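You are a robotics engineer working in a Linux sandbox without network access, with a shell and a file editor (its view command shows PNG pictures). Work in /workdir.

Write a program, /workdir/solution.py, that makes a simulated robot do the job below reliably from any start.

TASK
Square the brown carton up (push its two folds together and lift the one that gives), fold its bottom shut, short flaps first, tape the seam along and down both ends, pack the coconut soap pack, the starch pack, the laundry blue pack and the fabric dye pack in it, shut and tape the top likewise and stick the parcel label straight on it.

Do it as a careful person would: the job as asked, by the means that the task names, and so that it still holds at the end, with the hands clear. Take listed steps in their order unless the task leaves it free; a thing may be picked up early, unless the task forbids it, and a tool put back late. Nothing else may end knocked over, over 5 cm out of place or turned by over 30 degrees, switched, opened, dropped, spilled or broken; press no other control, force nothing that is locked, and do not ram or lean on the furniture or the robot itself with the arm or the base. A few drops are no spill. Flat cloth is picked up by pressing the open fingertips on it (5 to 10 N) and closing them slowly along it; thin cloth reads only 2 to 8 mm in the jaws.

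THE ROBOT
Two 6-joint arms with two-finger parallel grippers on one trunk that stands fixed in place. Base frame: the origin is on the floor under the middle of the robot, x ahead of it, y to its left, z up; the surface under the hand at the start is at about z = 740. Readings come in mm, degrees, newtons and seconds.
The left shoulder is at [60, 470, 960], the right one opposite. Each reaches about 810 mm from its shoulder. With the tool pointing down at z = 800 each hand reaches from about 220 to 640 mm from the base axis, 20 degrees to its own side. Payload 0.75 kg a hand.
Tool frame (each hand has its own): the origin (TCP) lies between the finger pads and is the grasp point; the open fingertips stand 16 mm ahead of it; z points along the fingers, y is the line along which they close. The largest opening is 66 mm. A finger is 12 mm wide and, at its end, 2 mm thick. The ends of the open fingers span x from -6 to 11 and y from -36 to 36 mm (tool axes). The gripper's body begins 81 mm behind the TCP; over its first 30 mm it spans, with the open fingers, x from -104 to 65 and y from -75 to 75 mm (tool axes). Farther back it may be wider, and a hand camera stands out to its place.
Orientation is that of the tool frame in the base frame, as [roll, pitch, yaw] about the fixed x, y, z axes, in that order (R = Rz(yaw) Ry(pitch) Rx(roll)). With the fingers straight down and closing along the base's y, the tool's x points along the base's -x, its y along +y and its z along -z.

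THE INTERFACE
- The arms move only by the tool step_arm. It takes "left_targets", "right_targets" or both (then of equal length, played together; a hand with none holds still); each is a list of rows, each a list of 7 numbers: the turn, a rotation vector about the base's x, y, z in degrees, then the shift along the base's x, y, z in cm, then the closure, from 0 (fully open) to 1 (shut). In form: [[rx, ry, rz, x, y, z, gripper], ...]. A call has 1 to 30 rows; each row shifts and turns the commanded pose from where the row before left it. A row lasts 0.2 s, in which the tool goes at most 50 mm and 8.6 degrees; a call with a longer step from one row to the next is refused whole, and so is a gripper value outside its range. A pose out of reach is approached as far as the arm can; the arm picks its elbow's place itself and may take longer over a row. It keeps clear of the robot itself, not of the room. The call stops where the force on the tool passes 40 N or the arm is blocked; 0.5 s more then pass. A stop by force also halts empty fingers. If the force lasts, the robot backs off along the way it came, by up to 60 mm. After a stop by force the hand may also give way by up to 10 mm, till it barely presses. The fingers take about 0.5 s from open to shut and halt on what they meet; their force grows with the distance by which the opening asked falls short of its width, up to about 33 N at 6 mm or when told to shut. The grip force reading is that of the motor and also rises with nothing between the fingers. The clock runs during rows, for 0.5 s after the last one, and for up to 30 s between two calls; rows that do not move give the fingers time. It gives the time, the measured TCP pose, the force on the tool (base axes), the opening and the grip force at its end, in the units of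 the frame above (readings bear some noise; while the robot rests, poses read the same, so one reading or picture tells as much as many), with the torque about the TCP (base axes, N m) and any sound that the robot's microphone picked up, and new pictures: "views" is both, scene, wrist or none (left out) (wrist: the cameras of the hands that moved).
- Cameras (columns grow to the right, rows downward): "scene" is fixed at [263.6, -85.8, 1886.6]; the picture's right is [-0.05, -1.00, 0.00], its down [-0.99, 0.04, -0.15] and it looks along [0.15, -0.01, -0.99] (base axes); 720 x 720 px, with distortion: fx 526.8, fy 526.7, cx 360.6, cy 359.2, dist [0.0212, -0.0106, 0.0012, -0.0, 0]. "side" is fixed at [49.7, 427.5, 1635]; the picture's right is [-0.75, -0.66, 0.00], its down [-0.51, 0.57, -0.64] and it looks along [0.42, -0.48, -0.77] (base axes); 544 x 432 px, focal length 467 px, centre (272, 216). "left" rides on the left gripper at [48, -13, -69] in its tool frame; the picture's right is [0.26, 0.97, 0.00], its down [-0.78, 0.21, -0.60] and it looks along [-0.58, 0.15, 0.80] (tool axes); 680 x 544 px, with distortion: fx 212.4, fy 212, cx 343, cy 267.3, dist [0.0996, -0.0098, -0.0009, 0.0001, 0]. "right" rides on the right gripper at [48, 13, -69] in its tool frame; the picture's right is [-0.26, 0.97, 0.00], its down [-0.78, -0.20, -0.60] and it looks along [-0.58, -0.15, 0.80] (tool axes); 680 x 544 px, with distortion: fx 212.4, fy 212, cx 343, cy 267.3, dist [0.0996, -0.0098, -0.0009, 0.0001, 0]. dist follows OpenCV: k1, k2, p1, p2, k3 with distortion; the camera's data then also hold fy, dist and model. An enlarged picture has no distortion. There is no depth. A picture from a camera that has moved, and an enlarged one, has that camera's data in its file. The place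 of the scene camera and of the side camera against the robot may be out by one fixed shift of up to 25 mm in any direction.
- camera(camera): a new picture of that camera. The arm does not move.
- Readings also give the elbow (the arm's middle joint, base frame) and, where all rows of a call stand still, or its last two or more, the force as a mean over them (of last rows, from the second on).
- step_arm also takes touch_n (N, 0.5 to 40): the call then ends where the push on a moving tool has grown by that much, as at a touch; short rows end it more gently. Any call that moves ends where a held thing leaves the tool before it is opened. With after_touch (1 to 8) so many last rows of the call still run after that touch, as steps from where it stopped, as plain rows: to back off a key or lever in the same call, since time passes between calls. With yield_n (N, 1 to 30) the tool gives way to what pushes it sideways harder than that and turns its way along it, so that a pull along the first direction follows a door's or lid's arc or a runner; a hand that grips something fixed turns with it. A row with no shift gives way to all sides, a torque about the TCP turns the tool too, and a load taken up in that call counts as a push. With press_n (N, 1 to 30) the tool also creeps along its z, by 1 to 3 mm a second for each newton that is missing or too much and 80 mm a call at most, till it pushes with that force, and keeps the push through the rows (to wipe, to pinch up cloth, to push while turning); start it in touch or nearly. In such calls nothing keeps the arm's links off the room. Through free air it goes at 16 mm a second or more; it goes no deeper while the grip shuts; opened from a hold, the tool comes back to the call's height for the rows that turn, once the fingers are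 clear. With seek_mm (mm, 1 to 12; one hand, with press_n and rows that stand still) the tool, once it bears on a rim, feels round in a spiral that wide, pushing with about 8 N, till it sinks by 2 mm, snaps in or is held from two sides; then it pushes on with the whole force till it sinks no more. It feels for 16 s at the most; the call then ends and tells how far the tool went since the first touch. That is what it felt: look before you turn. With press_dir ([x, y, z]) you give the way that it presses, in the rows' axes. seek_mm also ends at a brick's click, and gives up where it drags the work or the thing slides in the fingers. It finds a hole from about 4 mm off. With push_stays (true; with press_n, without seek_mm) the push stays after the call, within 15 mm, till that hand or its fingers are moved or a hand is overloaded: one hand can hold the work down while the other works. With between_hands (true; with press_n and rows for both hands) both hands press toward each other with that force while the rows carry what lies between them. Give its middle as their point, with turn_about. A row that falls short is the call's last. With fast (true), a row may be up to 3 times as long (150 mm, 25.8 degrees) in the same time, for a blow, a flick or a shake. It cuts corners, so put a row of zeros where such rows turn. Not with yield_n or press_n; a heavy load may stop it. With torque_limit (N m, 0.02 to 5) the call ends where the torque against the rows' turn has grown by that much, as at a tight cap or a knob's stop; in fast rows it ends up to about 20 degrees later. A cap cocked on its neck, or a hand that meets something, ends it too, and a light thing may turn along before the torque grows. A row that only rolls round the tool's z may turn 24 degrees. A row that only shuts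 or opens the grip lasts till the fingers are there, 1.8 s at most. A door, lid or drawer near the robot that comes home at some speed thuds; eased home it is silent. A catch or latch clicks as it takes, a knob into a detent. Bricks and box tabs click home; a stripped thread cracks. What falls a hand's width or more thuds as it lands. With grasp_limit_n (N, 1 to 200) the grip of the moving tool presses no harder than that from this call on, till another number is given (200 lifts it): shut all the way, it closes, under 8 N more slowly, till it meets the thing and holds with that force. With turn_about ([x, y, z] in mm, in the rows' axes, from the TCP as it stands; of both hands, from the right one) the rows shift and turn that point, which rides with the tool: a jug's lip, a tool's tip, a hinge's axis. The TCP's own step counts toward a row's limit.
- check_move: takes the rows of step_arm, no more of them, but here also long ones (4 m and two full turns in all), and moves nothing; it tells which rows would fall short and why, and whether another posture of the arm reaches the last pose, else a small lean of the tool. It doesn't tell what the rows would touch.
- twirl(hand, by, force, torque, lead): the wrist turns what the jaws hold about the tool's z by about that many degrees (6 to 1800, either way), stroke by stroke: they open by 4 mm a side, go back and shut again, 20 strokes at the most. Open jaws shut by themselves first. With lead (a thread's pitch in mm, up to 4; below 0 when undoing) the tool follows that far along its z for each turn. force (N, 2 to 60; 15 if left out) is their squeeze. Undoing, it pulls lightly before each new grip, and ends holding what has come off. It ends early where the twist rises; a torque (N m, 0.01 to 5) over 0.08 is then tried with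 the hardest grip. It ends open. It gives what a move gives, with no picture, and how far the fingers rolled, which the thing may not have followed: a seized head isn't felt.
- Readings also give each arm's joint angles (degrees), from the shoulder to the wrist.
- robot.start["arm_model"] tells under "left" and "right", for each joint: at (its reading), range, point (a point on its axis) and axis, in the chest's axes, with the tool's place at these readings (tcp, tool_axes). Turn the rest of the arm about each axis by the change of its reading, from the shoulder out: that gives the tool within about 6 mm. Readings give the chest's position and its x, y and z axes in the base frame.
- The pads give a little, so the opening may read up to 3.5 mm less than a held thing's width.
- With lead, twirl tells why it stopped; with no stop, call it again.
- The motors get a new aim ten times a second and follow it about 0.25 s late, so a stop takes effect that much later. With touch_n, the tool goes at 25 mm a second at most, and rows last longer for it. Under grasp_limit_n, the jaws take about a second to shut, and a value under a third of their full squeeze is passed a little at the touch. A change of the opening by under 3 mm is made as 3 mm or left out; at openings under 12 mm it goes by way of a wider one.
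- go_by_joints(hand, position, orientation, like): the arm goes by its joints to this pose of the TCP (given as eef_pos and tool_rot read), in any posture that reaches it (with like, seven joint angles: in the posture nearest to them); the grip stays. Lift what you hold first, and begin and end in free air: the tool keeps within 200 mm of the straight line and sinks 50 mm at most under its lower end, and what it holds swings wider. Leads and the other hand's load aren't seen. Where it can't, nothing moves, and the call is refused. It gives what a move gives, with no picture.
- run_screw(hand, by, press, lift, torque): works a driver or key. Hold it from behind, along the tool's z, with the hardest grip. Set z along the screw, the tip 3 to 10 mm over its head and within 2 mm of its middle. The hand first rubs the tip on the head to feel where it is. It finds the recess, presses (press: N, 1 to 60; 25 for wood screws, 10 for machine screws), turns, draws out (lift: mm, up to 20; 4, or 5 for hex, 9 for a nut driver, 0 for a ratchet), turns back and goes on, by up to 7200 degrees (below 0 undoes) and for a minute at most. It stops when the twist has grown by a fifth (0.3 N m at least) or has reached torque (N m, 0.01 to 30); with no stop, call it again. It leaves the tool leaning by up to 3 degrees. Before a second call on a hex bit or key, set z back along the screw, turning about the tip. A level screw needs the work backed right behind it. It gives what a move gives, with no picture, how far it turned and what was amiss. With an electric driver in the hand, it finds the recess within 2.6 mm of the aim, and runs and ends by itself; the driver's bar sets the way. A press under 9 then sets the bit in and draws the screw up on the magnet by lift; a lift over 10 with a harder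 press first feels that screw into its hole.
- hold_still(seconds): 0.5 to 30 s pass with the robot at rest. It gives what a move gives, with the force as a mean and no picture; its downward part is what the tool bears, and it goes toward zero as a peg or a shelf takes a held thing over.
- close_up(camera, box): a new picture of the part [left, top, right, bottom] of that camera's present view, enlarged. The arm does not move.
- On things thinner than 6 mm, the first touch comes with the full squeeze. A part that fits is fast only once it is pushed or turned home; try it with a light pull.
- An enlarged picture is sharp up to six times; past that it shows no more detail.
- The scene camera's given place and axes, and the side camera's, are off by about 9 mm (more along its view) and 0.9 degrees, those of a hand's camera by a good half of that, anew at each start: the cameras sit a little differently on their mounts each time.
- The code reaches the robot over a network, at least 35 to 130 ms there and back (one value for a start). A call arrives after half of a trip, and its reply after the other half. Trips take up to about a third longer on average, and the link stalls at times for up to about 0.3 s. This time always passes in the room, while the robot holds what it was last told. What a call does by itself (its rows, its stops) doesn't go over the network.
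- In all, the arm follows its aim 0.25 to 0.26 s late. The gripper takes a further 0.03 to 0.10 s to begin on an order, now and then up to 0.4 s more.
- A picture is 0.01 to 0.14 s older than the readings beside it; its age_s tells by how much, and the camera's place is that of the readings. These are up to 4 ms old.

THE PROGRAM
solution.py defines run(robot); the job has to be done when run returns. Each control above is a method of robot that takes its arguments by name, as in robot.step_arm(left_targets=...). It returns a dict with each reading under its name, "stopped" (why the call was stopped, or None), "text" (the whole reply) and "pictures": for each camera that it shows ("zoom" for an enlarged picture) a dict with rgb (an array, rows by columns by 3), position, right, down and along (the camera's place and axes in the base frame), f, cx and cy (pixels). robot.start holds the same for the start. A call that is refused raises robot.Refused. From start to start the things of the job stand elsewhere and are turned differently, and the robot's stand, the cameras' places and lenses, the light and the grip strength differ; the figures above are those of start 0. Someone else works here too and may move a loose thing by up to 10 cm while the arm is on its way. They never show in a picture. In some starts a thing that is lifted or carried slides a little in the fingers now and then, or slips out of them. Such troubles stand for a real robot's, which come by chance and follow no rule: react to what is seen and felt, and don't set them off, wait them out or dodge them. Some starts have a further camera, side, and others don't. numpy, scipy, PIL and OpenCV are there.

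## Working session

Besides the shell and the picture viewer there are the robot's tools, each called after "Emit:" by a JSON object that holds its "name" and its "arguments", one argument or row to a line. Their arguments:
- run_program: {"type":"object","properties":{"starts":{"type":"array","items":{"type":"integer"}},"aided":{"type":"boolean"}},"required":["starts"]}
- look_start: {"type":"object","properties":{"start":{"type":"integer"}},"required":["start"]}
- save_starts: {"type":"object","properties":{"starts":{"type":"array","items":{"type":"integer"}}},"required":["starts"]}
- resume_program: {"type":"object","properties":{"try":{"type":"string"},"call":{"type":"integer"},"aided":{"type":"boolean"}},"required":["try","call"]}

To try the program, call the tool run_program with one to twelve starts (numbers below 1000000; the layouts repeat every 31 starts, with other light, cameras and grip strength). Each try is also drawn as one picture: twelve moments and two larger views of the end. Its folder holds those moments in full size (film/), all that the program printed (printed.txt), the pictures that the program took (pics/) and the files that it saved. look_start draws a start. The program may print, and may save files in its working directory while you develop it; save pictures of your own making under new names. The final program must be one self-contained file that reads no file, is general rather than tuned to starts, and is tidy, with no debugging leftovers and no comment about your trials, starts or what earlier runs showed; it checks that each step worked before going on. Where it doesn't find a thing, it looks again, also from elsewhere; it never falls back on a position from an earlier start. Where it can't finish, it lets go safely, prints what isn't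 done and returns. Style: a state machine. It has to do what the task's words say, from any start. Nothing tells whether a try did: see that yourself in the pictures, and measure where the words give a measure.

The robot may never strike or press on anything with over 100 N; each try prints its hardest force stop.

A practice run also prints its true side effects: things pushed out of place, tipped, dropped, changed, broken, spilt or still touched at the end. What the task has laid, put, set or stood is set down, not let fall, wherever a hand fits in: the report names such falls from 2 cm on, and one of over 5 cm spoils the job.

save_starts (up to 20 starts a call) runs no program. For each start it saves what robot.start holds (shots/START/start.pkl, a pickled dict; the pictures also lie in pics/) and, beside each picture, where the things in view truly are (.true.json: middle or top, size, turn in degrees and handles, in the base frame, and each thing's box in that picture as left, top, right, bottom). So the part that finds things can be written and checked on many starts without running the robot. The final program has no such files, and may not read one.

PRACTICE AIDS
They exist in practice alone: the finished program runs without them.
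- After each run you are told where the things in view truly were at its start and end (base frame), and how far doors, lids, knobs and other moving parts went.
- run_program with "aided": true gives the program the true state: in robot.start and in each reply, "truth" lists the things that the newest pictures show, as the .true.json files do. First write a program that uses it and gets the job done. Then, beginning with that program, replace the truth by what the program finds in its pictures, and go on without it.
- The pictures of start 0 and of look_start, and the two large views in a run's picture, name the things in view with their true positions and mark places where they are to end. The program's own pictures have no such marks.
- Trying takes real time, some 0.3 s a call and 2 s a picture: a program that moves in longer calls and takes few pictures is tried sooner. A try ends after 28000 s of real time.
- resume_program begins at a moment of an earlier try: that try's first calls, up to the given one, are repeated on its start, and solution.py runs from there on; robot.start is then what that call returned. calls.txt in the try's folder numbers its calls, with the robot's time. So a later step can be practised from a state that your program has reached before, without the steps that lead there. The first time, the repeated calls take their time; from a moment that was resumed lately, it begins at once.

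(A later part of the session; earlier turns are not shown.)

```bash
cd /workdir && cat src/d_job.py
```

```text
# ------------------------------------------------------------------ the job

STEPS = ("square the carton up", "fold the bottom shut", "tape the bottom", *[f"pack the {name}" for name in PACKS],
         "fold the top shut", "tape the top", "put the tape gun back", "stick the label on")
SEAM_HEIGHT = {"bottom": 179.0, "top": 105.5}           # of the shut flaps, with that face of the carton up
SPREAD = {"bottom": 0, "top": -38}                      # how far in the long flaps stand before they are folded
TAPE_DOWN = {"bottom": (54, 50), "top": (45, 43)}       # how far down the near and the far end the roller goes
GUN_LEAN, GUN_ANGLE = 15.0, 35.0                        # of the fingers toward the nose: picking up, and in use
GUN_WEIGHT, GUN_NOSE, ROLLER_RADIUS = 4.5, 191.0, 12.0
GUN_GRIP, GUN_BALANCE = vec(55.5, 0, -7), vec(110, 10, 0)
GUN_SEAT = 12.0                                         # how far the handle's middle lies above the TCP in a full grip
GUN_DISCS = vec((-50, 0, 12), (-10, 0, 12), (30, 0, 12), (70, 0, 14), (*GUN_ROLL[:2], 54), (190, -15, 25), (*GUN_ROLLER[:2], 14))
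GUN_FINGERS = vec((GUN_GRIP[0] - 10, 0, 38))            # the room that they take at the handle, as a disc likewise
BERTH = {"bottom": 105, "top": 85}                      # that its grip and its roll need from the standing carton
ROLLING = END_WALL + ROLLER_RADIUS                      # where the roller's middle is on an end wall
WALL_TILT, WALL_TWIST = {1: -4, -1: 64}, {1: 10, -1: 8} # of the gun on the near and the far end; of the hand beyond that
FLOOR, PACK_BITE = 7.5, 16.0
PACKING = {                                             # place in the carton, lean of the hand that puts it there
    "coconut soap pack": (52, -35, 25), "starch pack": (52, 35, 25),
    "laundry blue pack": (-48, -35, -6), "fabric dye pack": (-48, 35, -6),
}
LABEL_ASIDE = 29.0
FINGER_CORNER, FINGER_ENDS = vec(-6, 0, 16), vec(2.5, 0, 16)
CLASP = {"bottom": (96, -30, 0), "top": (83, 28, 180)}  # the height, lean and roll with which the carton is taken
ALOFT = Place(378, -10, -20)                            # where it is turned over
BACK_OF_TABLE = Block(Place(900, 0, 0), 500, 2000, 450)
BEYOND_CARTON = (vec(-40, 400, 390), vec(-150, 300, 450), vec(60, 330, 440))    # a hand camera's places, from the left
OVERHEAD = ((-50, 400, Y), (-90, 420, X), (40, 330, Y))                         # its places ahead and up, and its wide way


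def room(block, G, discs):
    """The gap between a block and discs (x, y, radius) that go with a thing at G."""
    return block.distance(G.placed(discs * [1, 1, 0]), discs[:, 2])


def crowding(K, face, G):
    """How much too near the gun lying at G is to the carton standing at K."""
    return max(0, BERTH[face] - Block(K, 227, 157, 200).distance(G.placed(vec(GUN_GRIP, GUN_ROLL))))


class Folds(namedtuple("Folds", "K near back rest floor", defaults=(2.0, 0.0))):
    """The poses that square up the carton lying at K.

    The hands work at near along the folds, the left one leant across by back;
    rest and floor are the heights at which the left and the right one feel the table.
    """

    def post(self, u, z=0, lean=29, push=0):
        """The shut left hand, as a stop for the left fold."""
        K = self.K
        R = turn(K.u * self.back) @ leaning(-K.u, (-K.u, lean))
        return Way(K.at(u, self.near, self.rest + z), R, 1.0, (K.u - Z / 4) * push)

    def guard(self, angle):
        """The left hand, climbing the wall that rises over it."""
        height = np.interp(angle, [68, 78, 88, 100], [0, 16, 34, 58])
        return self.post(-114 + height / tan(angle), height, np.interp(angle, [68, 78, 88, 100], [29, 35, 42, 48]))

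    def lifter(self, u, z, lean=10, push=0):
        """The corner of the right fingers, against the right fold."""
        K = self.K
        return Way(K.at(u, self.near, self.floor + z), leaning(-K.n, (K.u, lean)), 0.8, -K.u * push)

    def arc(self, angle, inside):
        """The right hand with the wall raised by angle, that far inside the fold's circle."""
        r = WIDTH - inside
        return self.lifter(LENGTH / 2 + r * cos(angle), CARD + r * sin(angle), np.interp(angle, [20, 60], [10, 20]))

    def ways(self):
        return {"left": [self.post(-119, 90), self.post(-119), self.guard(100)],
                "right": [self.lifter(269, 90), self.lifter(269, 0), self.arc(100, 8)]}


class Job:
    """The steps of the job; each is a state of the machine and gives the next one."""

    def __init__(self, robot):
        self.body = Body(robot)
        self.eyes = Eyes(self.body)
        self.face, self.done = "bottom", set()
        self.seen = {}                                  # the last sighting of each thing
        self.carton = self.station = self.tray = self.feeder = self.folds = None
        self.gun_home = self.gun_aside = self.gun_axes = self.label_hold = None
        self.gun_handled = False                        # since it was last seen
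        self.twist = self.droop = 0                     # of the hand that presses the roller on a wall
        self.strip_whole = False                        # whether the tape has sounded as if laid in one piece
        self.label_down = False                         # whether the label has touched the carton

    # ---- looking

    def watching(self, hand, eye, target, wide):
        """The pose that puts a hand's camera at eye, aimed at target with its wide way about along wide."""
        arm, lens = self.body.arms[hand], self.eyes.lenses[hand][0]
        ways = [Way(eye + R @ (arm.point - lens), R) for R in (axes(target - eye, wide), axes(target - eye, -wide))]
        return self.body.choose(ways, lambda way: {hand: [way]}, 30)

    def park(self, *hands, attempt=0):
        """Takes hands aside, to where their cameras see the carton."""
        target = self.station.at(z=100) if self.station else vec(430, -30, TABLE)
        self.body.swing({hand: self.watching(hand, target * [1, 1, 0] + Z * TABLE + BEYOND_CARTON[attempt] * [1, -SIDE[hand], 1],
                                             target, X) for hand in hands})

    def find(self, things, near, reach, turns, viewpoint):
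        """Looks for one of these things, from up to three viewpoints; viewpoint moves the hands and names the cameras."""
        views = []
        for attempt in range(3):
            views = views[-2:] + self.eyes.look(viewpoint(attempt), near.at(z=things[0].height), max(reach) + 200)
            sighting = self.eyes.locate(views, things, near, reach, turns)
            if sighting.sure():
                self.seen[sighting.thing.name] = sighting
                return sighting
        raise Trouble(f"the {things[0].name} can't be made out")

    def from_aside(self, attempt, hands=HANDS):
        self.park(*hands, attempt=attempt)
        return ["scene", *hands]

    def find_carton(self, *things, near=None, hands=HANDS):
        sighting = self.find(things, near or self.seen["carton"].place, (130, 130), range(-48, 49, 6),
                             lambda attempt: self.from_aside(attempt, hands))
        self.carton = sighting.place
        return sighting

    def find_from_above(self, hand, thing, near, reach, turns):
        def viewpoint(attempt):
            ahead, up, wide = OVERHEAD[attempt]
            self.body.swing({hand: self.watching(hand, vec(min(near.centre[0], 500) + ahead, near.centre[1], TABLE + up),
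                                                 near.at(z=thing.height), wide)})
            return ["scene", hand]

        return self.find([thing], near, reach, turns, viewpoint).place

    def find_gun(self):
        """Looks for the lying tape gun; where someone else has moved it, that is where it belongs from now on."""
        before = self.seen["tape gun"].place if self.gun_home else Place(380, -330, 0)
        G = self.find_from_above("right", LYING_GUN, before, (230, 230), range(-180, 180, 6))
        if not self.gun_home or not (self.gun_handled or G.near(before, 20, 10)):
            self.gun_home = self.gun_aside = G
        self.gun_handled = False
        return G

    def find_label(self):
        L = self.find_from_above("right", flat_label(FEEDER[2]), Place(440, -490, 0), (200, 220), range(-48, 49, 6))
        self.feeder = Block(L.moved(FEEDER_AHEAD), *FEEDER)
        return L

    def track_carton(self):
        """Follows the shut carton, which the hands at work on it may have shifted."""
        thing = standing(self.face, 90, 90, 1)
        views = self.eyes.look(["scene"], self.carton.at(z=thing.height), 250)
        now = self.eyes.refine(views, thing, self.carton, thing.usual, (36, 24, 14, 8, 5, 4))
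        if now.sure() and not now.place.near(self.carton, 5, 2):
            self.carton = now.place

    def confirm(self, name, *cameras):
        """Makes sure, with the hands close by, that a thing is still where it was seen; gives its place."""
        before = self.seen[name]
        views = self.eyes.look(cameras, before.place.at(z=before.thing.height), 250)
        now = self.eyes.refine(views, before.thing, before.place, before.shape, (10, 6, 4))
        if now.support < 0.35 or np.linalg.norm(now.place.centre - before.place.centre) > 8 + 3 * now.doubt:
            raise Trouble(f"the {name} is no longer where it was seen")
        return now.place if now.sure() else before.place

    def tape_on_ends(self, heights, *hands):
        """How plainly tape shows at these heights: to the left hand on the far end wall, to the right hand on the near one."""
        K, top = self.carton, SEAM_HEIGHT[self.face]

        def facing(hand):
            end = SIDE[hand]
            ways = [self.watching(hand, K.at(end * (END_WALL + out), -end * aside, top + up), K.at(end * END_WALL, 0, top - 35), K.n)
                    for out, aside, up in ((150, 40, 110), (140, 80, 120), (130, 130, 130), (100, 140, 150))]
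            return self.body.choose(ways, lambda way: {hand: [way]}, 6, [BACK_OF_TABLE])

        self.body.swing({hand: facing(hand) for hand in hands})
        views = self.eyes.look(hands, K.centre, 0)
        self.park(*hands)
        return [self.eyes.tape_contrast(view, K, SIDE[view.camera], height) for view in views for height in heights]

    # ---- small moves

    def nudge(self, shifts, step=15):
        self.body.move({hand: Way(self.body.aim(hand)[0] + shift, push=ZERO) for hand, shift in shifts.items()}, step)

    def withdraw(self, *hands):
        """Backs hands off what they press, then along their fingers, and lifts them clear of the work."""
        body = self.body
        for hand in hands:
            (p, R), push = body.aim(hand), body.arms[hand].push
            toward = unit((SHOULDER[hand] - p) * [1, 1, 0])

            def plan(pull):
                free = p - unit(push) * 30 + toward * pull / 5 if push.any() else p
                back = free - R[:, 2] * 35 + toward * pull / 5
                high = back + Z * max(0, TABLE + 270 - back[2]) + toward * pull
                return {hand: [Way(way, R, push=ZERO) for way in (free, back, high)][0 if push.any() else 1:]}

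            if p[2] < TABLE + 230 or push.any():
                body.move(plan(body.choose((0, 30, 60, 100, 150, 220), plan, 5)), 13)

    def set_down(self, *hands):
        """Lowers hands until something bears what they carry."""
        body = self.body
        while all(body.miss(hand)[2] < 8 and body.aim(hand)[0][2] > TABLE + 40 for hand in hands):
            body.move({hand: Way(body.aim(hand)[0] - Z * 12) for hand in hands}, 12)

    def let_go(self, *hands):
        """Opens whatever the hands pinch and takes them away."""
        body = self.body
        for hand in hands:
            body.arms[hand].unload()
            if body.arms[hand].grip == 1 and body.opening(hand) > 2:
                body.grip(hand, max(0.0, 1 - (body.opening(hand) + 18) / FULL_OPENING), grasp_limit_n=200)
        self.withdraw(*hands)

    # ---- getting ready

    def get_ready(self):
        for hand in HANDS:
            self.body.take_over(hand, vec(350, -450 * SIDE[hand], 1080), leaning(Y))
        return self.calibrate

    def calibration_poses(self, hand, target, count):
        """Poses that show the target to a hand's camera, with the arm's joints as different as can be."""
        arm, lens = self.body.arms[hand], self.eyes.lenses[hand][0]
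        toward = unit((SHOULDER[hand] - target) * [1, 1, 0])
        options = []
        for back, aside, roll, distance in product((-10, 15, 35, 50), (-45, -22, 0, 22, 45), range(0, 360, 45), (300, 390)):
            R = leaning(yaw(roll) @ Y, (toward, back), (np.cross(Z, toward), aside))
            way = Way(target + R @ (arm.point - lens - Z * distance), R)
            if (way.p - R[:, 2] * HAND)[2] > TABLE + 300 and arm.leeway([way], [BACK_OF_TABLE]) > 12:
                options.append((arm.solve(way.p, way.R), way))
        options = [(q, way) for q, way in options if q[2] < 140]
        angles = np.array([q for q, _ in options]) * [1, 1, 1, 1, 1, 0.6]
        chosen = [np.linalg.norm(angles - angles.mean(0), axis=1).argmin()]
        while len(chosen) < count:
            chosen.append(np.linalg.norm(angles[:, None] - angles[chosen], axis=2).min(1).argmax())
        return [options[i][1] for i in sorted(chosen, key=lambda i: angles[i, 5])]

    def calibrate(self):
        """Learns how the arms and cameras truly sit from pictures of the flat carton."""
        body, eyes = self.body, self.eyes
        K = self.find([lying(FLAT, 0.2)], Place(450, 40, -90), (150, 240), range(-48, 49, 4),
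                      lambda attempt: self.from_aside(attempt)[:1]).place
        middle = K.at(WIDTH / 2, 0, 10)
        views = eyes.look(["scene"], middle, 260)
        for hand in HANDS:
            for way in self.calibration_poses(hand, middle, 8):
                try:
                    body.swing({hand: way})
                except Blocked:
                    self.park(hand)
                views += eyes.look([hand], middle, 0)
            self.park(hand)
            self.confirm("carton", "scene")
        self.seen["carton"] = self.seen["carton"]._replace(place=eyes.calibrate(K, views))
        return self.survey

    def survey(self):
        """Finds the tray, the tape gun and the label feeder, among which the carton is to be worked on."""
        near, packs = Place(480, 330, 0), []
        for name in PACKS:
            packs.append(self.find_from_above("left", lying_pack(name), near, (220, 240), range(-90, 90, 10)))
        heading = packs[0].heading + np.mean([wrap(P.heading - packs[0].heading, 180) for P in packs])
        self.tray = Block(Place(*np.mean([P.centre[:2] for P in packs], 0), heading), *TRAY)
        self.park("left")
        self.find_label()
        return self.size_up

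    def choose_station(self, face, gun=None):
        """A place for the standing carton that both arms work well at, clear of the tray and of the gun."""
        def place(y):
            return Place(385, y, np.interp(y, [-70, 0], [-42, -34]) if face == "bottom" else -31)
< truncated lines 275-805 >
...K.n > 25:
            raise Trouble("the carton is not between the hands")

    def put_carton(self):
        S, (z, lean, roll) = self.station, CLASP["top"]
        self.carry([(S, z + 25, lean, roll), (S, z + 15, lean, roll)], 12, 5)
        self.carry([(S, z - 2, lean, roll), (S, z - 2, lean, roll, 0, 0), (S, z, lean, roll, 14, 0)], 4)
        self.carry([(S, 215, 35, roll, 30, 0)], 15)
        for arm in self.body.arms.values():
            arm.unload()

    def turn_over(self):
        """Rolls the carton over in the air between the hands, and lets it hang until its weight has righted it."""
        self.take_carton()
        rising = [(self.carton.moved(turned=5), 140, -10, 0), (self.carton.moved(turned=10), 168, 5, 0)]
        self.carry([*rising, *[(ALOFT, 205, 5, roll) for roll in (0, 60, 120, 180)]], 12, 6)
        self.face, self.station = "top", self.choose_station("top", self.near_home(28))
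        self.carry([(self.station, 205, 28, 180)], 12, 5)
        self.body.wait(3)
        self.put_carton()
        return self.check_turn

    def check_turn(self):
        """The carton's outline is the same either way up, so the tape on an end wall has to tell."""
        K = self.find_carton(standing("top", 0, 0, 3), near=self.station).place
        foot, head = self.tape_on_ends((32, SEAM_HEIGHT["bottom"] - 32), "left")
        if foot < head:
            self.face = "bottom"
            raise Trouble("the carton did not turn over")
        return self.spread_flaps if K.near(self.station, 35, 10) else self.replace_carton

    def replace_carton(self):
        """Brings the open carton to its station, where the arms reach all of it."""
        self.take_carton()
        self.put_carton()
        if not self.find_carton(standing("top", 0, 0, 3), near=self.station).place.near(self.station, 35, 10):
            raise Trouble("the carton is not where the arms reach it")
        return self.spread_flaps

    def spread_flaps(self):
        """Bends the long flaps outward, to make room for the hand."""
        body, K = self.body, self.carton

        def both(poses, step):
            body.move({hand: [self.at_long_flap(K, hand, *pose) for pose in poses] for hand in HANDS}, step)

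        body.swing({hand: self.at_long_flap(K, hand, 0, 110, -30) for hand in HANDS})
        self.confirm("carton", "scene", *HANDS)
        both([(0, 62, -24)], 14)
        body.settle(*HANDS, within=2.5)
        both([(0, 60, -11), (-10, 60, -10, -2), (-20, 60, -8, -3), (-35, 58, -6, -5), (-50, 58, -5, -6), (-65, 58, -4, -7)], 5)
        body.wait(3)
        both([(-45, 60, -6, -2), (-25, 62, -14), (-10, 115, -20)], 12)
        if self.find_carton(standing("top", 0, SPREAD["top"]), standing("top", 0, -10, 12)).shape[1::2].max() > -22:
            raise Trouble("a long flap did not stay spread")
        return self.fetch_pack

    def next_pack(self):
        return next((name for name in PACKS if f"pack the {name}" not in self.done), None)

    def fetch_pack(self):
        """Takes the next pack from wherever it lies."""
        body, K, name = self.body, self.carton, self.next_pack()
        try:
            P = self.find_from_above("left", lying_pack(name), self.seen[name].place, (130, 130), range(-90, 90, 10))
        except Trouble:
            P = self.find_from_above("left", lying_pack(name), K.moved(0, 40), (260, 260), range(-90, 90, 10))
        (_, width, height), lean = PACKS[name][0], PACKING[name][2]
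        toward = unit((P.centre - SHOULDER["left"]) * [1, 1, 0])
        obstacles = [Block(K, 227, 250, 180)]
        if Block(K, LENGTH, WIDTH, 100).distance(P.centre[None]) < 0:
            obstacles = [wall for side in (1, -1) for wall in (Block(K.moved(side * (LENGTH / 2 + 50)), 100, 300, 175),
                                                               Block(K.moved(0, side * (WIDTH / 2 + 50)), 300, 100, 105))]

        def plan(option):
            roll, more, facing, pull = option
            F = Place(*P.centre[:2], P.heading + facing)
            R = turn(F.u * roll) @ leaning(F.n, (-F.u, lean + more))
            tip = F.at(0, 0, TRAY_FLOOR + height - PACK_BITE)
            above = tip + Z * 40 - R[:, 2] * 30
            return {"left": [Way(p, R) for p in (above + Z * 140 - toward * pull, above + Z * 60 - toward * pull / 2, above, tip)]}

        option = body.choose(product((0, 8, -8, 16, -16), (0, 8, -8, 14), (0, 180), (0, 80, 130)), plan, 6, obstacles)
        high, over, _, _ = plan(option)["left"]
        body.swing({"left": high._replace(grip=0.0)})
        body.move({"left": over})
        P = self.confirm(name, "left")
        *lifted, at = plan(option)["left"]
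        body.move({"left": [lifted[-1], at]}, 14)
        body.settle("left")
        if abs(body.grip("left", 1.0) - width) > 6:
            body.grip("left", 0.0)
            raise Trouble(f"the {name} is not in the fingers")
        body.move({"left": lifted[::-1]}, 14)
        return self.stow_pack

    def stow_pack(self):
        body, K, name = self.body, self.carton, self.next_pack()
        (length, width, height), (u, n, lean) = PACKS[name][0], PACKING[name]
        roll, low = 12 * np.sign(n), FLOOR + height - PACK_BITE + 10

        def inside(u, n, z, lean, roll=0):
            return Way(K.at(u, n, z), turn(K.u * roll) @ leaning(K.n, (-K.u, lean)))

        def plan(lean):
            return {"left": [inside(-40, 0, 240, 25), inside(-12, 0, 140, max(lean, 10)),
                             inside((u - 12) / 2, n / 3, 95, lean, roll / 3), inside(u, n * 0.85, low + 25, lean, roll)]}

        lean = body.choose([lean + more for more in (0, 4, 8, 12)], plan)
        outside, entry = inside(-140, 40, 250, 25), plan(lean)["left"]
        body.swing({"left": outside})
        self.confirm("carton", "scene", "right")
        body.move({"left": entry[:2]}, 16)
        body.settle("left", within=2)
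        body.move({"left": [*entry[2:], inside(u, n - 4 * np.sign(n), low, lean, roll)]}, 8)
        body.grip("left", 1 - (width + 8) / FULL_OPENING)
        body.move({"left": [*entry[::-1], outside]}, 16)
        slot = self.find_carton(standing("top", 0, SPREAD["top"])).place.moved(u, n)
        spots = np.mgrid[-length / 3:length / 3:9j, -width / 3:width / 3:5j, FLOOR + height:200:200].T[0]
        if self.eyes.look(["scene"], slot.centre, 200)[0].evidence(BROWN, slot.placed(spots)).mean() > 0.3:
            raise Trouble(f"the {name} is not in its place in the carton")
        self.done.add(f"pack the {name}")
        return self.fetch_pack if self.next_pack() else self.fold_short_flaps

    # ---- the label

    def at_label(self, F, u, z, dip, grip=None):
        """The right fingertips on a label that points along F.u and slopes down by dip."""
        askew = self.label_hold[0]
        along, normal = F.u * cos(dip) - Z * sin(dip), F.u * sin(dip) + Z * cos(dip)
        return Way(F.at(u, 0, z), axes(along * cos(askew) + F.n * sin(askew), normal), grip)

    def label_place(self):
        """Along the seam on the left flap, pointing so that the hand comes from the right."""
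        return self.carton.moved(0, LABEL_ASIDE, 0 if self.label_hold[0] > 0 else 180)

    def label_ways(self, F):
        """Brings the label's far end down on the carton and lowers the near end round it."""
        top, free, steeper = SEAM_HEIGHT["top"], LABEL[0] - LABEL_BITE, (abs(self.label_hold[0]) - 30) / 3
        arc = [self.at_label(F, LABEL[0] / 2 - free * cos(slope), top + 3 + free * sin(slope), dip + steeper)
               for slope, dip in ((48, 38), (36, 36), (24, 34), (13, 33), (5, 32))]
        return [Way(arc[0].p + Z * 50, arc[0].R), *arc]

    def fetch_label(self):
        body = self.body
        L = self.find_label()
        bite, shelf = LABEL_BITE - LABEL[0] / 2, FEEDER[2]
        between = Way(vec(400, -280, 1050), leaning(-X))

        def plan(option):
            self.label_hold = option
            dip = option[1]
            poses = ((bite - 32, shelf + 80, dip, 0.55), (bite - 30, shelf + 12, dip), (bite, shelf, dip),
                     (bite - 12, shelf + 35, dip), (bite - 15, shelf + 150, dip))
            return {"right": [*[self.at_label(L, *pose) for pose in poses], between, *self.label_ways(self.label_place())]}

        option = body.choose([(askew, dip) for dip in (35, 42) for askew in (30, 40, -30, -40, 48, -48)], plan, 4)
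        body.swing({"right": plan(option)["right"][0]})
        L = self.confirm("label", "scene", "right")
        before, at, *lifted = plan(option)["right"][1:5]
        body.move({"right": before}, 12)
        body.settle("right")
        body.move({"right": at}, 6)
        body.settle("right")
        body.grip("right", 1.0)
        body.move({"right": lifted}, 8)
        body.swing({"right": between})
        return self.lay_label

    def lay_label(self):
        """Allows for how the label sits in the fingers, lays it down and pins it with the left hand before letting go."""
        body, K, F, top = self.body, self.carton, self.label_place(), SEAM_HEIGHT["top"]
        body.swing({"right": self.label_ways(F)[0]})
        self.confirm("carton", "scene", "left")
        tips = body.pose("right")[0]
        T = Place(*tips[:2], F.heading)
        held = self.find([held_label(tips[2] - TABLE, 45)], T, (20, 20), range(-24, 25, 6),
                         lambda attempt: self.from_aside(attempt, ["left"]))
        twist, bite = wrap(held.place.heading - T.heading) * cos(held.shape[0]), LABEL[0] / 2 - LABEL_BITE
        above, *arc = self.label_ways(F.moved(-bite, 0, -twist).moved(bite, -T.local(held.place.centre)[1]))
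        body.move({"right": above})
        body.swing({"left": Way(F.at(35, 0, top + 90) + K.n * 50, leaning(K.u, (K.n, 36), (-K.u, 5)), 1.0)})
        body.move({"right": arc[0]}, 10)
        body.settle("right")
        self.label_down = True
        body.move({"right": arc[1:]}, 6)
        body.move({"left": [Way(F.at(30, 0, top + 30) + K.n * 5), Way(F.at(30, 0, top + 1)), Way(push=-Z * 10)]}, 8)
        body.move({"left": Way(F.at(0, 0, top + 1))}, 6)
        body.grip("right", 0.75)
        body.move({"right": [Way(arc[-1].p - F.u * 28 + Z * 6), Way(arc[-1].p - F.u * 45 + Z * 90)]}, 6)
        self.nudge({"left": Z * 50})
        self.park("right")
        return self.press_label

    def press_label(self):
        body = self.body
        F, top = self.carton.moved(0, LABEL_ASIDE), SEAM_HEIGHT["top"]
        R = leaning(F.n, (-F.u, 28))
        body.swing({"left": Way(F.at(0, 0, top + 50), R, 0.2)})
        for u, grip in ((0, 0.2), (44, 0.2), (44, 0.8), (-44, 0.8), (-44, 0.2)):
            body.move({"left": [Way(F.at(u, 0, top + 20), grip=grip), Way(F.at(u, 0, top + 3)), Way(push=-Z * 12),
                                Way(push=ZERO), Way(F.at(u, 0, top + 20))]}, 10)
        self.nudge({"left": Z * 60})
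        K = self.find_carton(standing("top", 90, 90, 3)).place
        L = self.find([flat_label(top)], self.label_place(), (50, 50), range(-24, 25, 6), self.from_aside).place
        corners = np.abs(K.local(upright_box(L, (*LABEL, 0), 0, WHITE)[0][1])).max(0)
        if abs(wrap(L.heading - K.heading, 180)) > 8 or corners[0] > END_WALL or corners[1] > WIDTH / 2 + 2 * CARD:
            print("The label is on the carton, but not straight on its top.")
        else:
            self.done.add("stick the label on")
        return None

    # ---- after a trouble

    def recover(self, failed):
        """Takes the hands out of the work, looks at how things stand and gives the state to go on from."""
        body = self.body
        if self.carries_gun():
            self.lift_gun_clear()
            return self.lay_gun_down
        if failed == self.stow_pack and body.holds("left"):
            self.withdraw("left")
            self.find_carton(self.seen["carton"].thing, hands=["right"])
            return failed
        if failed == self.lay_label and not self.label_down:
            return self.recover_label()
        self.release(failed)
        if failed in (self.make_room, self.square, self.stand_up):
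            seen = self.find_carton(lying(FLAT, 0.2), lying(20), lying(50), lying(83), standing("bottom", 0, 0, 3))
            if len(seen.shape) == 1 and seen.shape[0] < 70:
                return self.size_up
            self.done.add("square the carton up")
            return self.stand_up if len(seen.shape) == 1 else self.fold_short_flaps
        if failed in (self.fold_short_flaps, self.fold_long_flaps):
            seen = self.find_carton(*[standing(self.face, short, long, 15) for short, long
                                      in ((85, SPREAD[self.face]), (85, 0), (88, 53), (45, SPREAD[self.face]), (0, SPREAD[self.face]))])
            return self.fold_long_flaps if seen.shape[1::2].max() > 30 else self.fold_short_flaps
        if self.gun_handled or failed in (self.fetch_gun, self.check_seam):
            return self.tidy_gun
        if failed in (self.turn_over, self.check_turn):
            if self.face == "top":
                return self.check_turn
            self.find_carton(standing("bottom", 90, 90, 3))
            return self.turn_over
        if failed == self.spread_flaps:
            self.find_carton(standing("top", 0, 0, 12), standing("top", 0, SPREAD["top"], 12))
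        elif self.done:
            self.find_carton(self.seen["carton"].thing)
        onward = {self.replace_carton: self.spread_flaps, self.stow_pack: self.fetch_pack, self.lay_label: self.press_label}
        return onward.get(failed, failed)

    def recover_label(self):
        """Keeps the fingers shut on the label, unless it is seen to be on the feeder still."""
        self.withdraw("right", "left")
        self.find_carton(self.seen["carton"].thing)
        try:
            self.find_label()
        except Trouble:
            return self.lay_label
        return self.fetch_label

    def release(self, failed):
        """Sets down what is being carried, lets go and takes the hands clear."""
        body = self.body
        if np.array_equal(body.arms["left"].point, FINGER_ENDS):
            self.set_down(*HANDS)
            across = unit(body.aim("left")[0] - body.aim("right")[0])
            self.nudge({"left": across * 15, "right": -across * 15})
        for hand in HANDS:
            if body.arms[hand].grip == 1 and body.opening(hand) > 2 and failed != self.fetch_label:
                self.set_down(hand)
        self.let_go(*HANDS)

    def give_up(self, failed):
        """Leaves the work as it is, with the tape gun back on the table and the hands clear."""
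        for _ in range(4):
            try:
                if self.carries_gun():
                    self.lift_gun_clear()
                    self.lay_gun_down()
                self.release(failed)
                self.park(*HANDS)
                return
            except Trouble as trouble:
                print(f"While letting go: {trouble}.")
```

```bash
cd /workdir && sed -n 275,560p src/d_job.py
```

```text
        def cost(y):
            S = place(y)
            rim = np.array([S.at(u, n) for u in np.linspace(-114, 114, 13) for n in (-79, 0, 79)])
            cramped = max(0, 18 - self.tray.distance(rim)) + (crowding(S, face, gun) / 2 if gun else 0)
            return cramped + abs(y - (-40 if face == "bottom" else -15)) / 10

        return place(min(range(-70, 21, 2), key=cost))

    # ---- squaring

    def size_up(self):
        """Picks the way of squaring the carton that the arms reach and that has the most room."""
        body = self.body
        G = self.find_gun()
        K = self.find_carton(lying(FLAT, 0.2), lying(20), lying(50)).place
        body.arms["right"].point = FINGER_CORNER
        felt = self.folds[3:] if self.folds else ()
        options = [Folds(K, *option, *felt) for option in ((0, 0), (-30, 0), (30, 0), (0, -15), (-35, 10), (-35, 20), (-35, 30))]
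        ease = [min(6, body.ease(folds.ways())) for folds in options]
        body.arms["right"].unload()
        shifts = sorted((vec(x, y, 0) for x in range(0, -91, -5) for y in range(0, -91, -5)), key=np.linalg.norm)
        flat, station = Block(K.moved(WIDTH / 2), 374, 255, 60), self.choose_station("bottom")
        held = np.concatenate([GUN_DISCS, GUN_FINGERS])

        def shortfall(block, discs, shift, wanted):
            least = min(room(block, G.shifted(shift * k), discs) for k in (0.5, 1))
            return max(0, min(wanted, room(block, G, discs)) - least)

        def effort(shift):
            cramped = shortfall(self.feeder, held, shift, 8) + shortfall(flat, GUN_DISCS, shift, 5)
            cramped += max(0, 350 - G.shifted(shift).at(*GUN_BALANCE)[0]) * shift.any()
            return np.linalg.norm(shift) + 30 * shift.any() + 10 * cramped + 5 * max(0, crowding(station, "bottom", G.shifted(shift)) - 5)

        efforts = [effort(shift) for shift in shifts]

        def cost(pair):
            i, j = pair
            folds = options[i]
            cramped = max(0, 4 + 4 * (j > 0) - room(Block(K.moved(290, folds.near), 42, 58, 60), G.shifted(shifts[j]), GUN_DISCS))
            cramped += max(0, 8 - self.tray.distance(K.placed(vec((-128, folds.near, 0)))))
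            return efforts[j] + 10 * cramped + 40 * (6 - ease[i]) + i

        i, j = min(product(range(len(options)), range(len(shifts))), key=cost)
        self.folds, self.gun_aside = options[i], G.shifted(shifts[j])
        return self.make_room if j else self.square

    def make_room(self):
        self.slide_gun(self.gun_aside)
        return self.square

    def pinch_folds(self):
        """Feels for the table, pushes the two folds together at the right height and lifts the one that gives."""
        body, F = self.body, self.folds
        body.move({"left": F.post(-119, -6 - body.miss("left")[2]), "right": F.lifter(269, -4 - body.miss("right")[2])}, 4)
        F = self.folds = F._replace(rest=body.pose("left")[0][2] - TABLE + 0.5, floor=body.pose("right")[0][2] - TABLE - 1)

        def above(height):
            return body.pose("right")[0][2] - TABLE - F.floor - height

        z, rise = 7.5, 0.0
        for _ in range(3):
            for _ in range(4):
                body.move({"left": F.post(-116), "right": [F.lifter(268, z + 4), F.lifter(268, z), F.lifter(261, z)]}, 4)
                if abs(above(8.3)) < 1.3:
                    break
                z -= 0.8 * above(8.3)
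            body.move({"left": [F.post(-113), F.post(-110, push=13)],
                       "right": [F.lifter(259, z), F.lifter(245, z + rise, push=10)]}, 4)
            if above(4.5) > 0:
                break
            rise -= above(7)
        body.move({"right": F.lifter(240, z + rise + 22, push=10)}, 4)
        body.move({"left": [F.post(-110, push=push) for push in (11, 8, 4)],
                   "right": [F.arc(18, 24), F.arc(28, 15), F.arc(38, 9)]}, 6)

    def catch_fold(self, skew):
        """Feels for the notch of a fold that is raised already."""
        body, F = self.body, self.folds
        for angle in skew + vec(1.5, 3, 0.5, 4.5):
            body.move({"left": F.post(-110), "right": F.arc(angle, -12)}, 8)
            body.move({"left": F.post(-110, push=5), "right": F.arc(angle, 16)}, 4)
            if body.miss("right") @ (F.K.u * cos(angle) + Z * sin(angle)) > 2.5:
                return
            body.move({"right": F.arc(angle, -12)}, 8)
        raise Trouble("the fingers do not find the fold")

    def square(self):
        """Opens the carton into a tube and folds it past square, so that it springs back to square."""
        body, F, K, skew = self.body, self.folds, self.folds.K, self.seen["carton"].shape[0]
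        body.arms["right"].point = FINGER_CORNER
        entry = F.lifter(269, 9) if skew < 10 else F.arc(skew, -18)
        body.swing({"left": F.post(-119, 90), "right": Way(entry.p + Z * 81, entry.R, entry.grip)})
        self.confirm("carton", "scene", *HANDS)
        self.confirm("tape gun", "scene")
        body.move({"left": F.post(-119, 6), "right": entry}, 12)
        if skew < 10:
            self.pinch_folds()
            F, skew = self.folds, 42
        else:
            self.catch_fold(skew)
        body.move({"left": F.post(-110), "right": [F.arc(a, 8) for a in np.linspace(skew + 6, 68, 4)]}, 8)
        angles = (73, 78, 83, 88, 94, 100)
        body.move({"left": [F.guard(a) for a in angles], "right": [F.arc(a, 8) for a in angles]}, 6)
        slide = np.interp(K.centre[1], [-70, 130], [55, 130])
        self.nudge({hand: K.u * slide for hand in HANDS}, 10)
        (held, R), start = body.aim("right"), body.aim("left")[0]

        def over(angle, up=0):
            """The right fingers bear down in the fold's notch, or else the carton would tip rather than bend."""
            radius, upright = np.interp(angle, [109, 125], [144, 150]), np.interp(angle, [97, 112], [0, 12])
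            return Way(held + K.u * (radius * cos(angle) - 148 * cos(97)) + Z * (radius * sin(angle) - 148 * sin(97) + up),
                       turn(-K.n * upright) @ R)

        body.move({"left": [Way(start - K.u * 30 + Z * 10), Way(start - K.u * 140 + Z * 160)],
                   "right": [over(103), over(109)]}, 14)
        body.move({"right": [over(a) for a in np.linspace(109, 139, 5)]}, 8)
        body.wait(3)
        body.move({"right": [*[over(a) for a in np.linspace(139, 100, 6)], over(97, 30)]}, 8)
        body.move({"right": over(60, 100)}, 14)
        body.arms["right"].unload()
        if self.find_carton(lying(83), lying(50), lying(20), lying(FLAT, 0.2), near=K.moved(slide)).shape[0] < 70:
            raise Trouble("the carton did not stay square")
        self.done.add("square the carton up")
        return self.stand_up

    def stand_up(self):
        body = self.body
        K, skew = self.carton, self.seen["carton"].shape[0]
        S = self.station = self.choose_station("bottom", self.gun_aside)
        before, after = np.stack([K.u, K.n, Z], 1), np.stack([S.u, -Z, S.n], 1)

        def plan(option):
            slant, aside = option
            first = K.at(WIDTH * cos(skew) + aside, -90, 1.5 * CARD + WIDTH * sin(skew))
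            last = S.at(aside, WIDTH / 2 + CARD / 2, 216)
            ways = []
            for k in np.linspace(0, 1, 13):
                p = first + (last - first) * k
                p[2] = TABLE + 216 * sin(90 * k) + 155 * cos(90 * k) + 28
                frame = turn(turn_between(before, after) * k) @ before
                ways.append(Way(p, frame @ axes(vec(sin(slant), cos(slant), -tan(14 * (1 - k))), Z)))
            R, back = ways[0].R, first - ways[0].R[:, 2] * 62
            return {"left": [Way(back + Z * 50, R, 0.25), Way(back - Z * 4, R), Way(first - Z * 2, R), *ways,
                             Way(last, ways[-1].R)]}

        ways = plan(body.choose([(20, 0), (14, 0), (7, 0), (24, -20), (26, -40), (30, -55)], plan))["left"]
        body.swing({"left": ways[0]})
        self.confirm("carton", "scene", "right")
        body.move({"left": ways[1:3]}, 14)
        body.settle("left")
        if body.grip("left", 1.0) > 7:
            raise Trouble("the flap is not in the fingers")
        body.move({"left": ways[3:-1]}, 18, 5)
        body.move({"left": ways[-1]}, 6)
        body.grip("left", 0.6)
        self.nudge({"left": -body.aim("left")[1][:, 2] * 80})
        self.find_carton(standing("bottom", 0, 0, 3), near=S)
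        return self.fold_short_flaps

    # ---- shutting a face

    def fold_short_flaps(self):
        body = self.body
        K = self.carton
        hinge = SEAM_HEIGHT[self.face] - 7
        slant = 20

        def fork(hand, angle, along, grip, off=0.0):
            out = K.u * SIDE[hand]
            lean = np.interp(angle, [90, 150], [20, 7])
            z = -Z - out * tan(lean) + K.n * tan(slant)
            R = axes(z, np.cross(K.n, z))
            p = K.at(SIDE[hand] * LENGTH / 2, 23 + 0.6 * slant, hinge) + (Z * cos(angle) - out * sin(angle)) * along
            p = p + (out * cos(angle) + Z * sin(angle)) * (CARD + off + 3 * sin(angle))
            return Way(p + R[:, 1] * (1 - grip) * FULL_OPENING / 2 * np.sign(R[:, 1] @ -out), R, grip)

        def both(poses, step):
            body.move({hand: [fork(hand, *pose) for pose in poses] for hand in HANDS}, step)

        def plan(option):
            nonlocal slant
            slant = option
            return {hand: [fork(hand, 0, 88, 0.1, 25), fork(hand, 150, 56, 1.0)] for hand in HANDS}

        slant = body.choose((20, 24, 28, 32, 36), plan)
        body.swing({hand: fork(hand, 0, 88, 0.1, 25) for hand in HANDS})
        self.confirm("carton", "scene", *HANDS)
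        both([(0, 62, 0.1, 14)], 12)
        body.settle(*HANDS, within=2.5)
        both([(0, 62, 0.3), (10, 62, 0.3), (25, 61, 0.3), (45, 60, 0.3)], 5)
        both([(70, 58, 0.4), (90, 54, 0.4), (100, 48, 0.4)], 8)
        deepest = 150 if self.face == "bottom" else 146
        both([(100, 56, 1.0)] + [(a, 56, 1.0) for a in np.linspace(110, deepest, 4)], 7)
        body.move({hand: Way(push=(K.u * SIDE[hand] - Z) * 11) for hand in HANDS})
        body.wait(20)
        body.move({hand: Way(push=ZERO) for hand in HANDS})
        both([(a, 56, 1.0) for a in (125, 100, 70)] + [(30, 100, 1.0)], 14)
        if self.find_carton(*[standing(self.face, 85, long) for long in (SPREAD[self.face], -5)]).shape[2::2].min() < 70:
            raise Trouble("a short flap did not stay folded")
        return self.fold_long_flaps

    def at_long_flap(self, K, hand, angle, along, off=0.0, push=0.0, lean=0.0):
        """A shut fingertip by a long flap folded in by angle: along it from its crease, and off its outer face."""
        out = -K.n * SIDE[hand]
        normal = out * cos(angle) + Z * sin(angle)
        aside = -SIDE[hand] * np.interp(abs(angle), [10, 55], [17 if off >= 0 else 4, 0])
        p = K.at(aside, -SIDE[hand] * WIDTH / 2, SEAM_HEIGHT[self.face] - CARD)
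        p = p + (Z * cos(angle) - out * sin(angle)) * along + normal * (CARD + off)
        return Way(p, leaning(K.n, (K.u * SIDE[hand], 36), (out, lean)), 1.0, -normal * push)

    def fold_long_flaps(self):
        body, K = self.body, self.carton

        def ways(poses, more):
            return {hand: [self.at_long_flap(K, hand, *pose, lean + more) for *pose, lean in poses] for hand in HANDS}

        folding = [(0, 56, 9, 0, 0), (10, 56, 8, 3, 0), (20, 56, 7, 6, 0), (30, 56, 5, 8, 0), (45, 56, 3, 9, 0),
                   (60, 55, 1, 10, 0), (75, 54, 0, 12, 0), (90, 54, 0, 14, 0)]
        leaving = [(75, 54, 0, 6, 0), (55, 56, 0, 0, 0), (25, 100, 0, 0, 0)]
        if self.face == "bottom":
            above, beside = (0, 110, 28, 0, 0), (0, 58, 24, 0, 0)
        else:
            above, beside = (0, 110, 72, 0, 20), (0, 36, 68, 0, 20)
            folding = [(-35, 56, 16, 0, 20), (-20, 56, 14, 2, 14), (0, 56, 12, 2, 5), *folding]
        more = body.choose((0, 4, 8, 12, 16), lambda more: ways([above, beside, *folding, *leaving], more), 2)
        body.swing({hand: way for hand, (way,) in ways([above], more).items()})
        self.confirm("carton", "scene", *HANDS)
        body.move(ways([beside], more), 14)
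        body.move(ways(folding, more), 5)
        body.wait(4)
        body.move(ways(leaving, more), 12)
        if self.find_carton(standing(self.face, 88, 53, 12), standing(self.face, 85, 0, 12)).shape[1::2].min() < 35:
            raise Trouble("a long flap did not stay folded")
        self.done.add(f"fold the {self.face} shut")
        return self.fetch_gun

    # ---- the tape gun

    def take_handle(self, at, force):
        body = self.body
        self.gun_handled = True
        self.done.discard("put the tape gun back")
        body.move({"right": at}, 15)
        body.settle("right")
        body.grip("right", 0.52, grasp_limit_n=200)
        if not 17 < body.grip("right", 1.0, grasp_limit_n=force) < 27:
            raise Trouble("the tape gun's handle is not in the fingers")

    def slide_gun(self, goal):
        """Takes the lying tape gun by its handle and slides it to the goal."""
        body, G = self.body, self.seen["tape gun"].place

        def plan(option):
            side, lean = option
            start, end, ways = G.at(GUN_BALANCE[0]), goal.at(GUN_BALANCE[0]), []
            for k in np.linspace(0, 1, 7):
                P = Place(*(start + (end - start) * k)[:2], G.heading + wrap(goal.heading - G.heading) * k).moved(-GUN_BALANCE[0])
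                R = leaning(P.n * side, (-P.u, lean))
                ways.append(Way(P.at(*GUN_GRIP) + Z * GUN_HEIGHT + R @ FINGERTIPS, R))
            return {"right": [Way(ways[0].p + Z * 120, ways[0].R, 0.25), *ways, Way(ways[-1].p + Z * 120, R)]}

        option = body.choose([(side, lean) for lean in (GUN_LEAN, 8, 25) for side in (1, -1)], plan)
        body.swing({"right": plan(option)["right"][0]})
        G = self.confirm("tape gun", "right")
        _, at, *sliding, above = plan(option)["right"]
        self.take_handle(at, 200)
        body.move({"right": sliding}, 10, 5)
        body.grip("right", 0.4)
        body.move({"right": above}, 15)
        if not self.find_gun().near(goal, 15, 12):
            raise Trouble("the tape gun did not slide to its place")

    def lifting(self, G):
        """The waypoints that raise the handle of the gun lying at G, with its nose on the table, and then lift it.

        Where the wrist is near its limit, the hand takes the handle askew, and turns as much again on the way up.
        """
        def plan(option):
            askew, upright = option
            nose, ways = Place(*G.at(*GUN_GRIP)[:2], G.heading + askew).moved(GUN_NOSE), []
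            for k in np.linspace(0, 1, 5):
                H = nose.moved(turned=askew * k)
                R = leaning(-H.n, (-H.u, (GUN_LEAN - upright) * (1 - k)))
                handle = Z * (GUN_HEIGHT + GUN_GRIP[2]) - H.u * GUN_NOSE
                ways.append(Way(H.centre + turn(H.n * GUN_ANGLE * k) @ handle + R @ FINGERTIPS, R))
```

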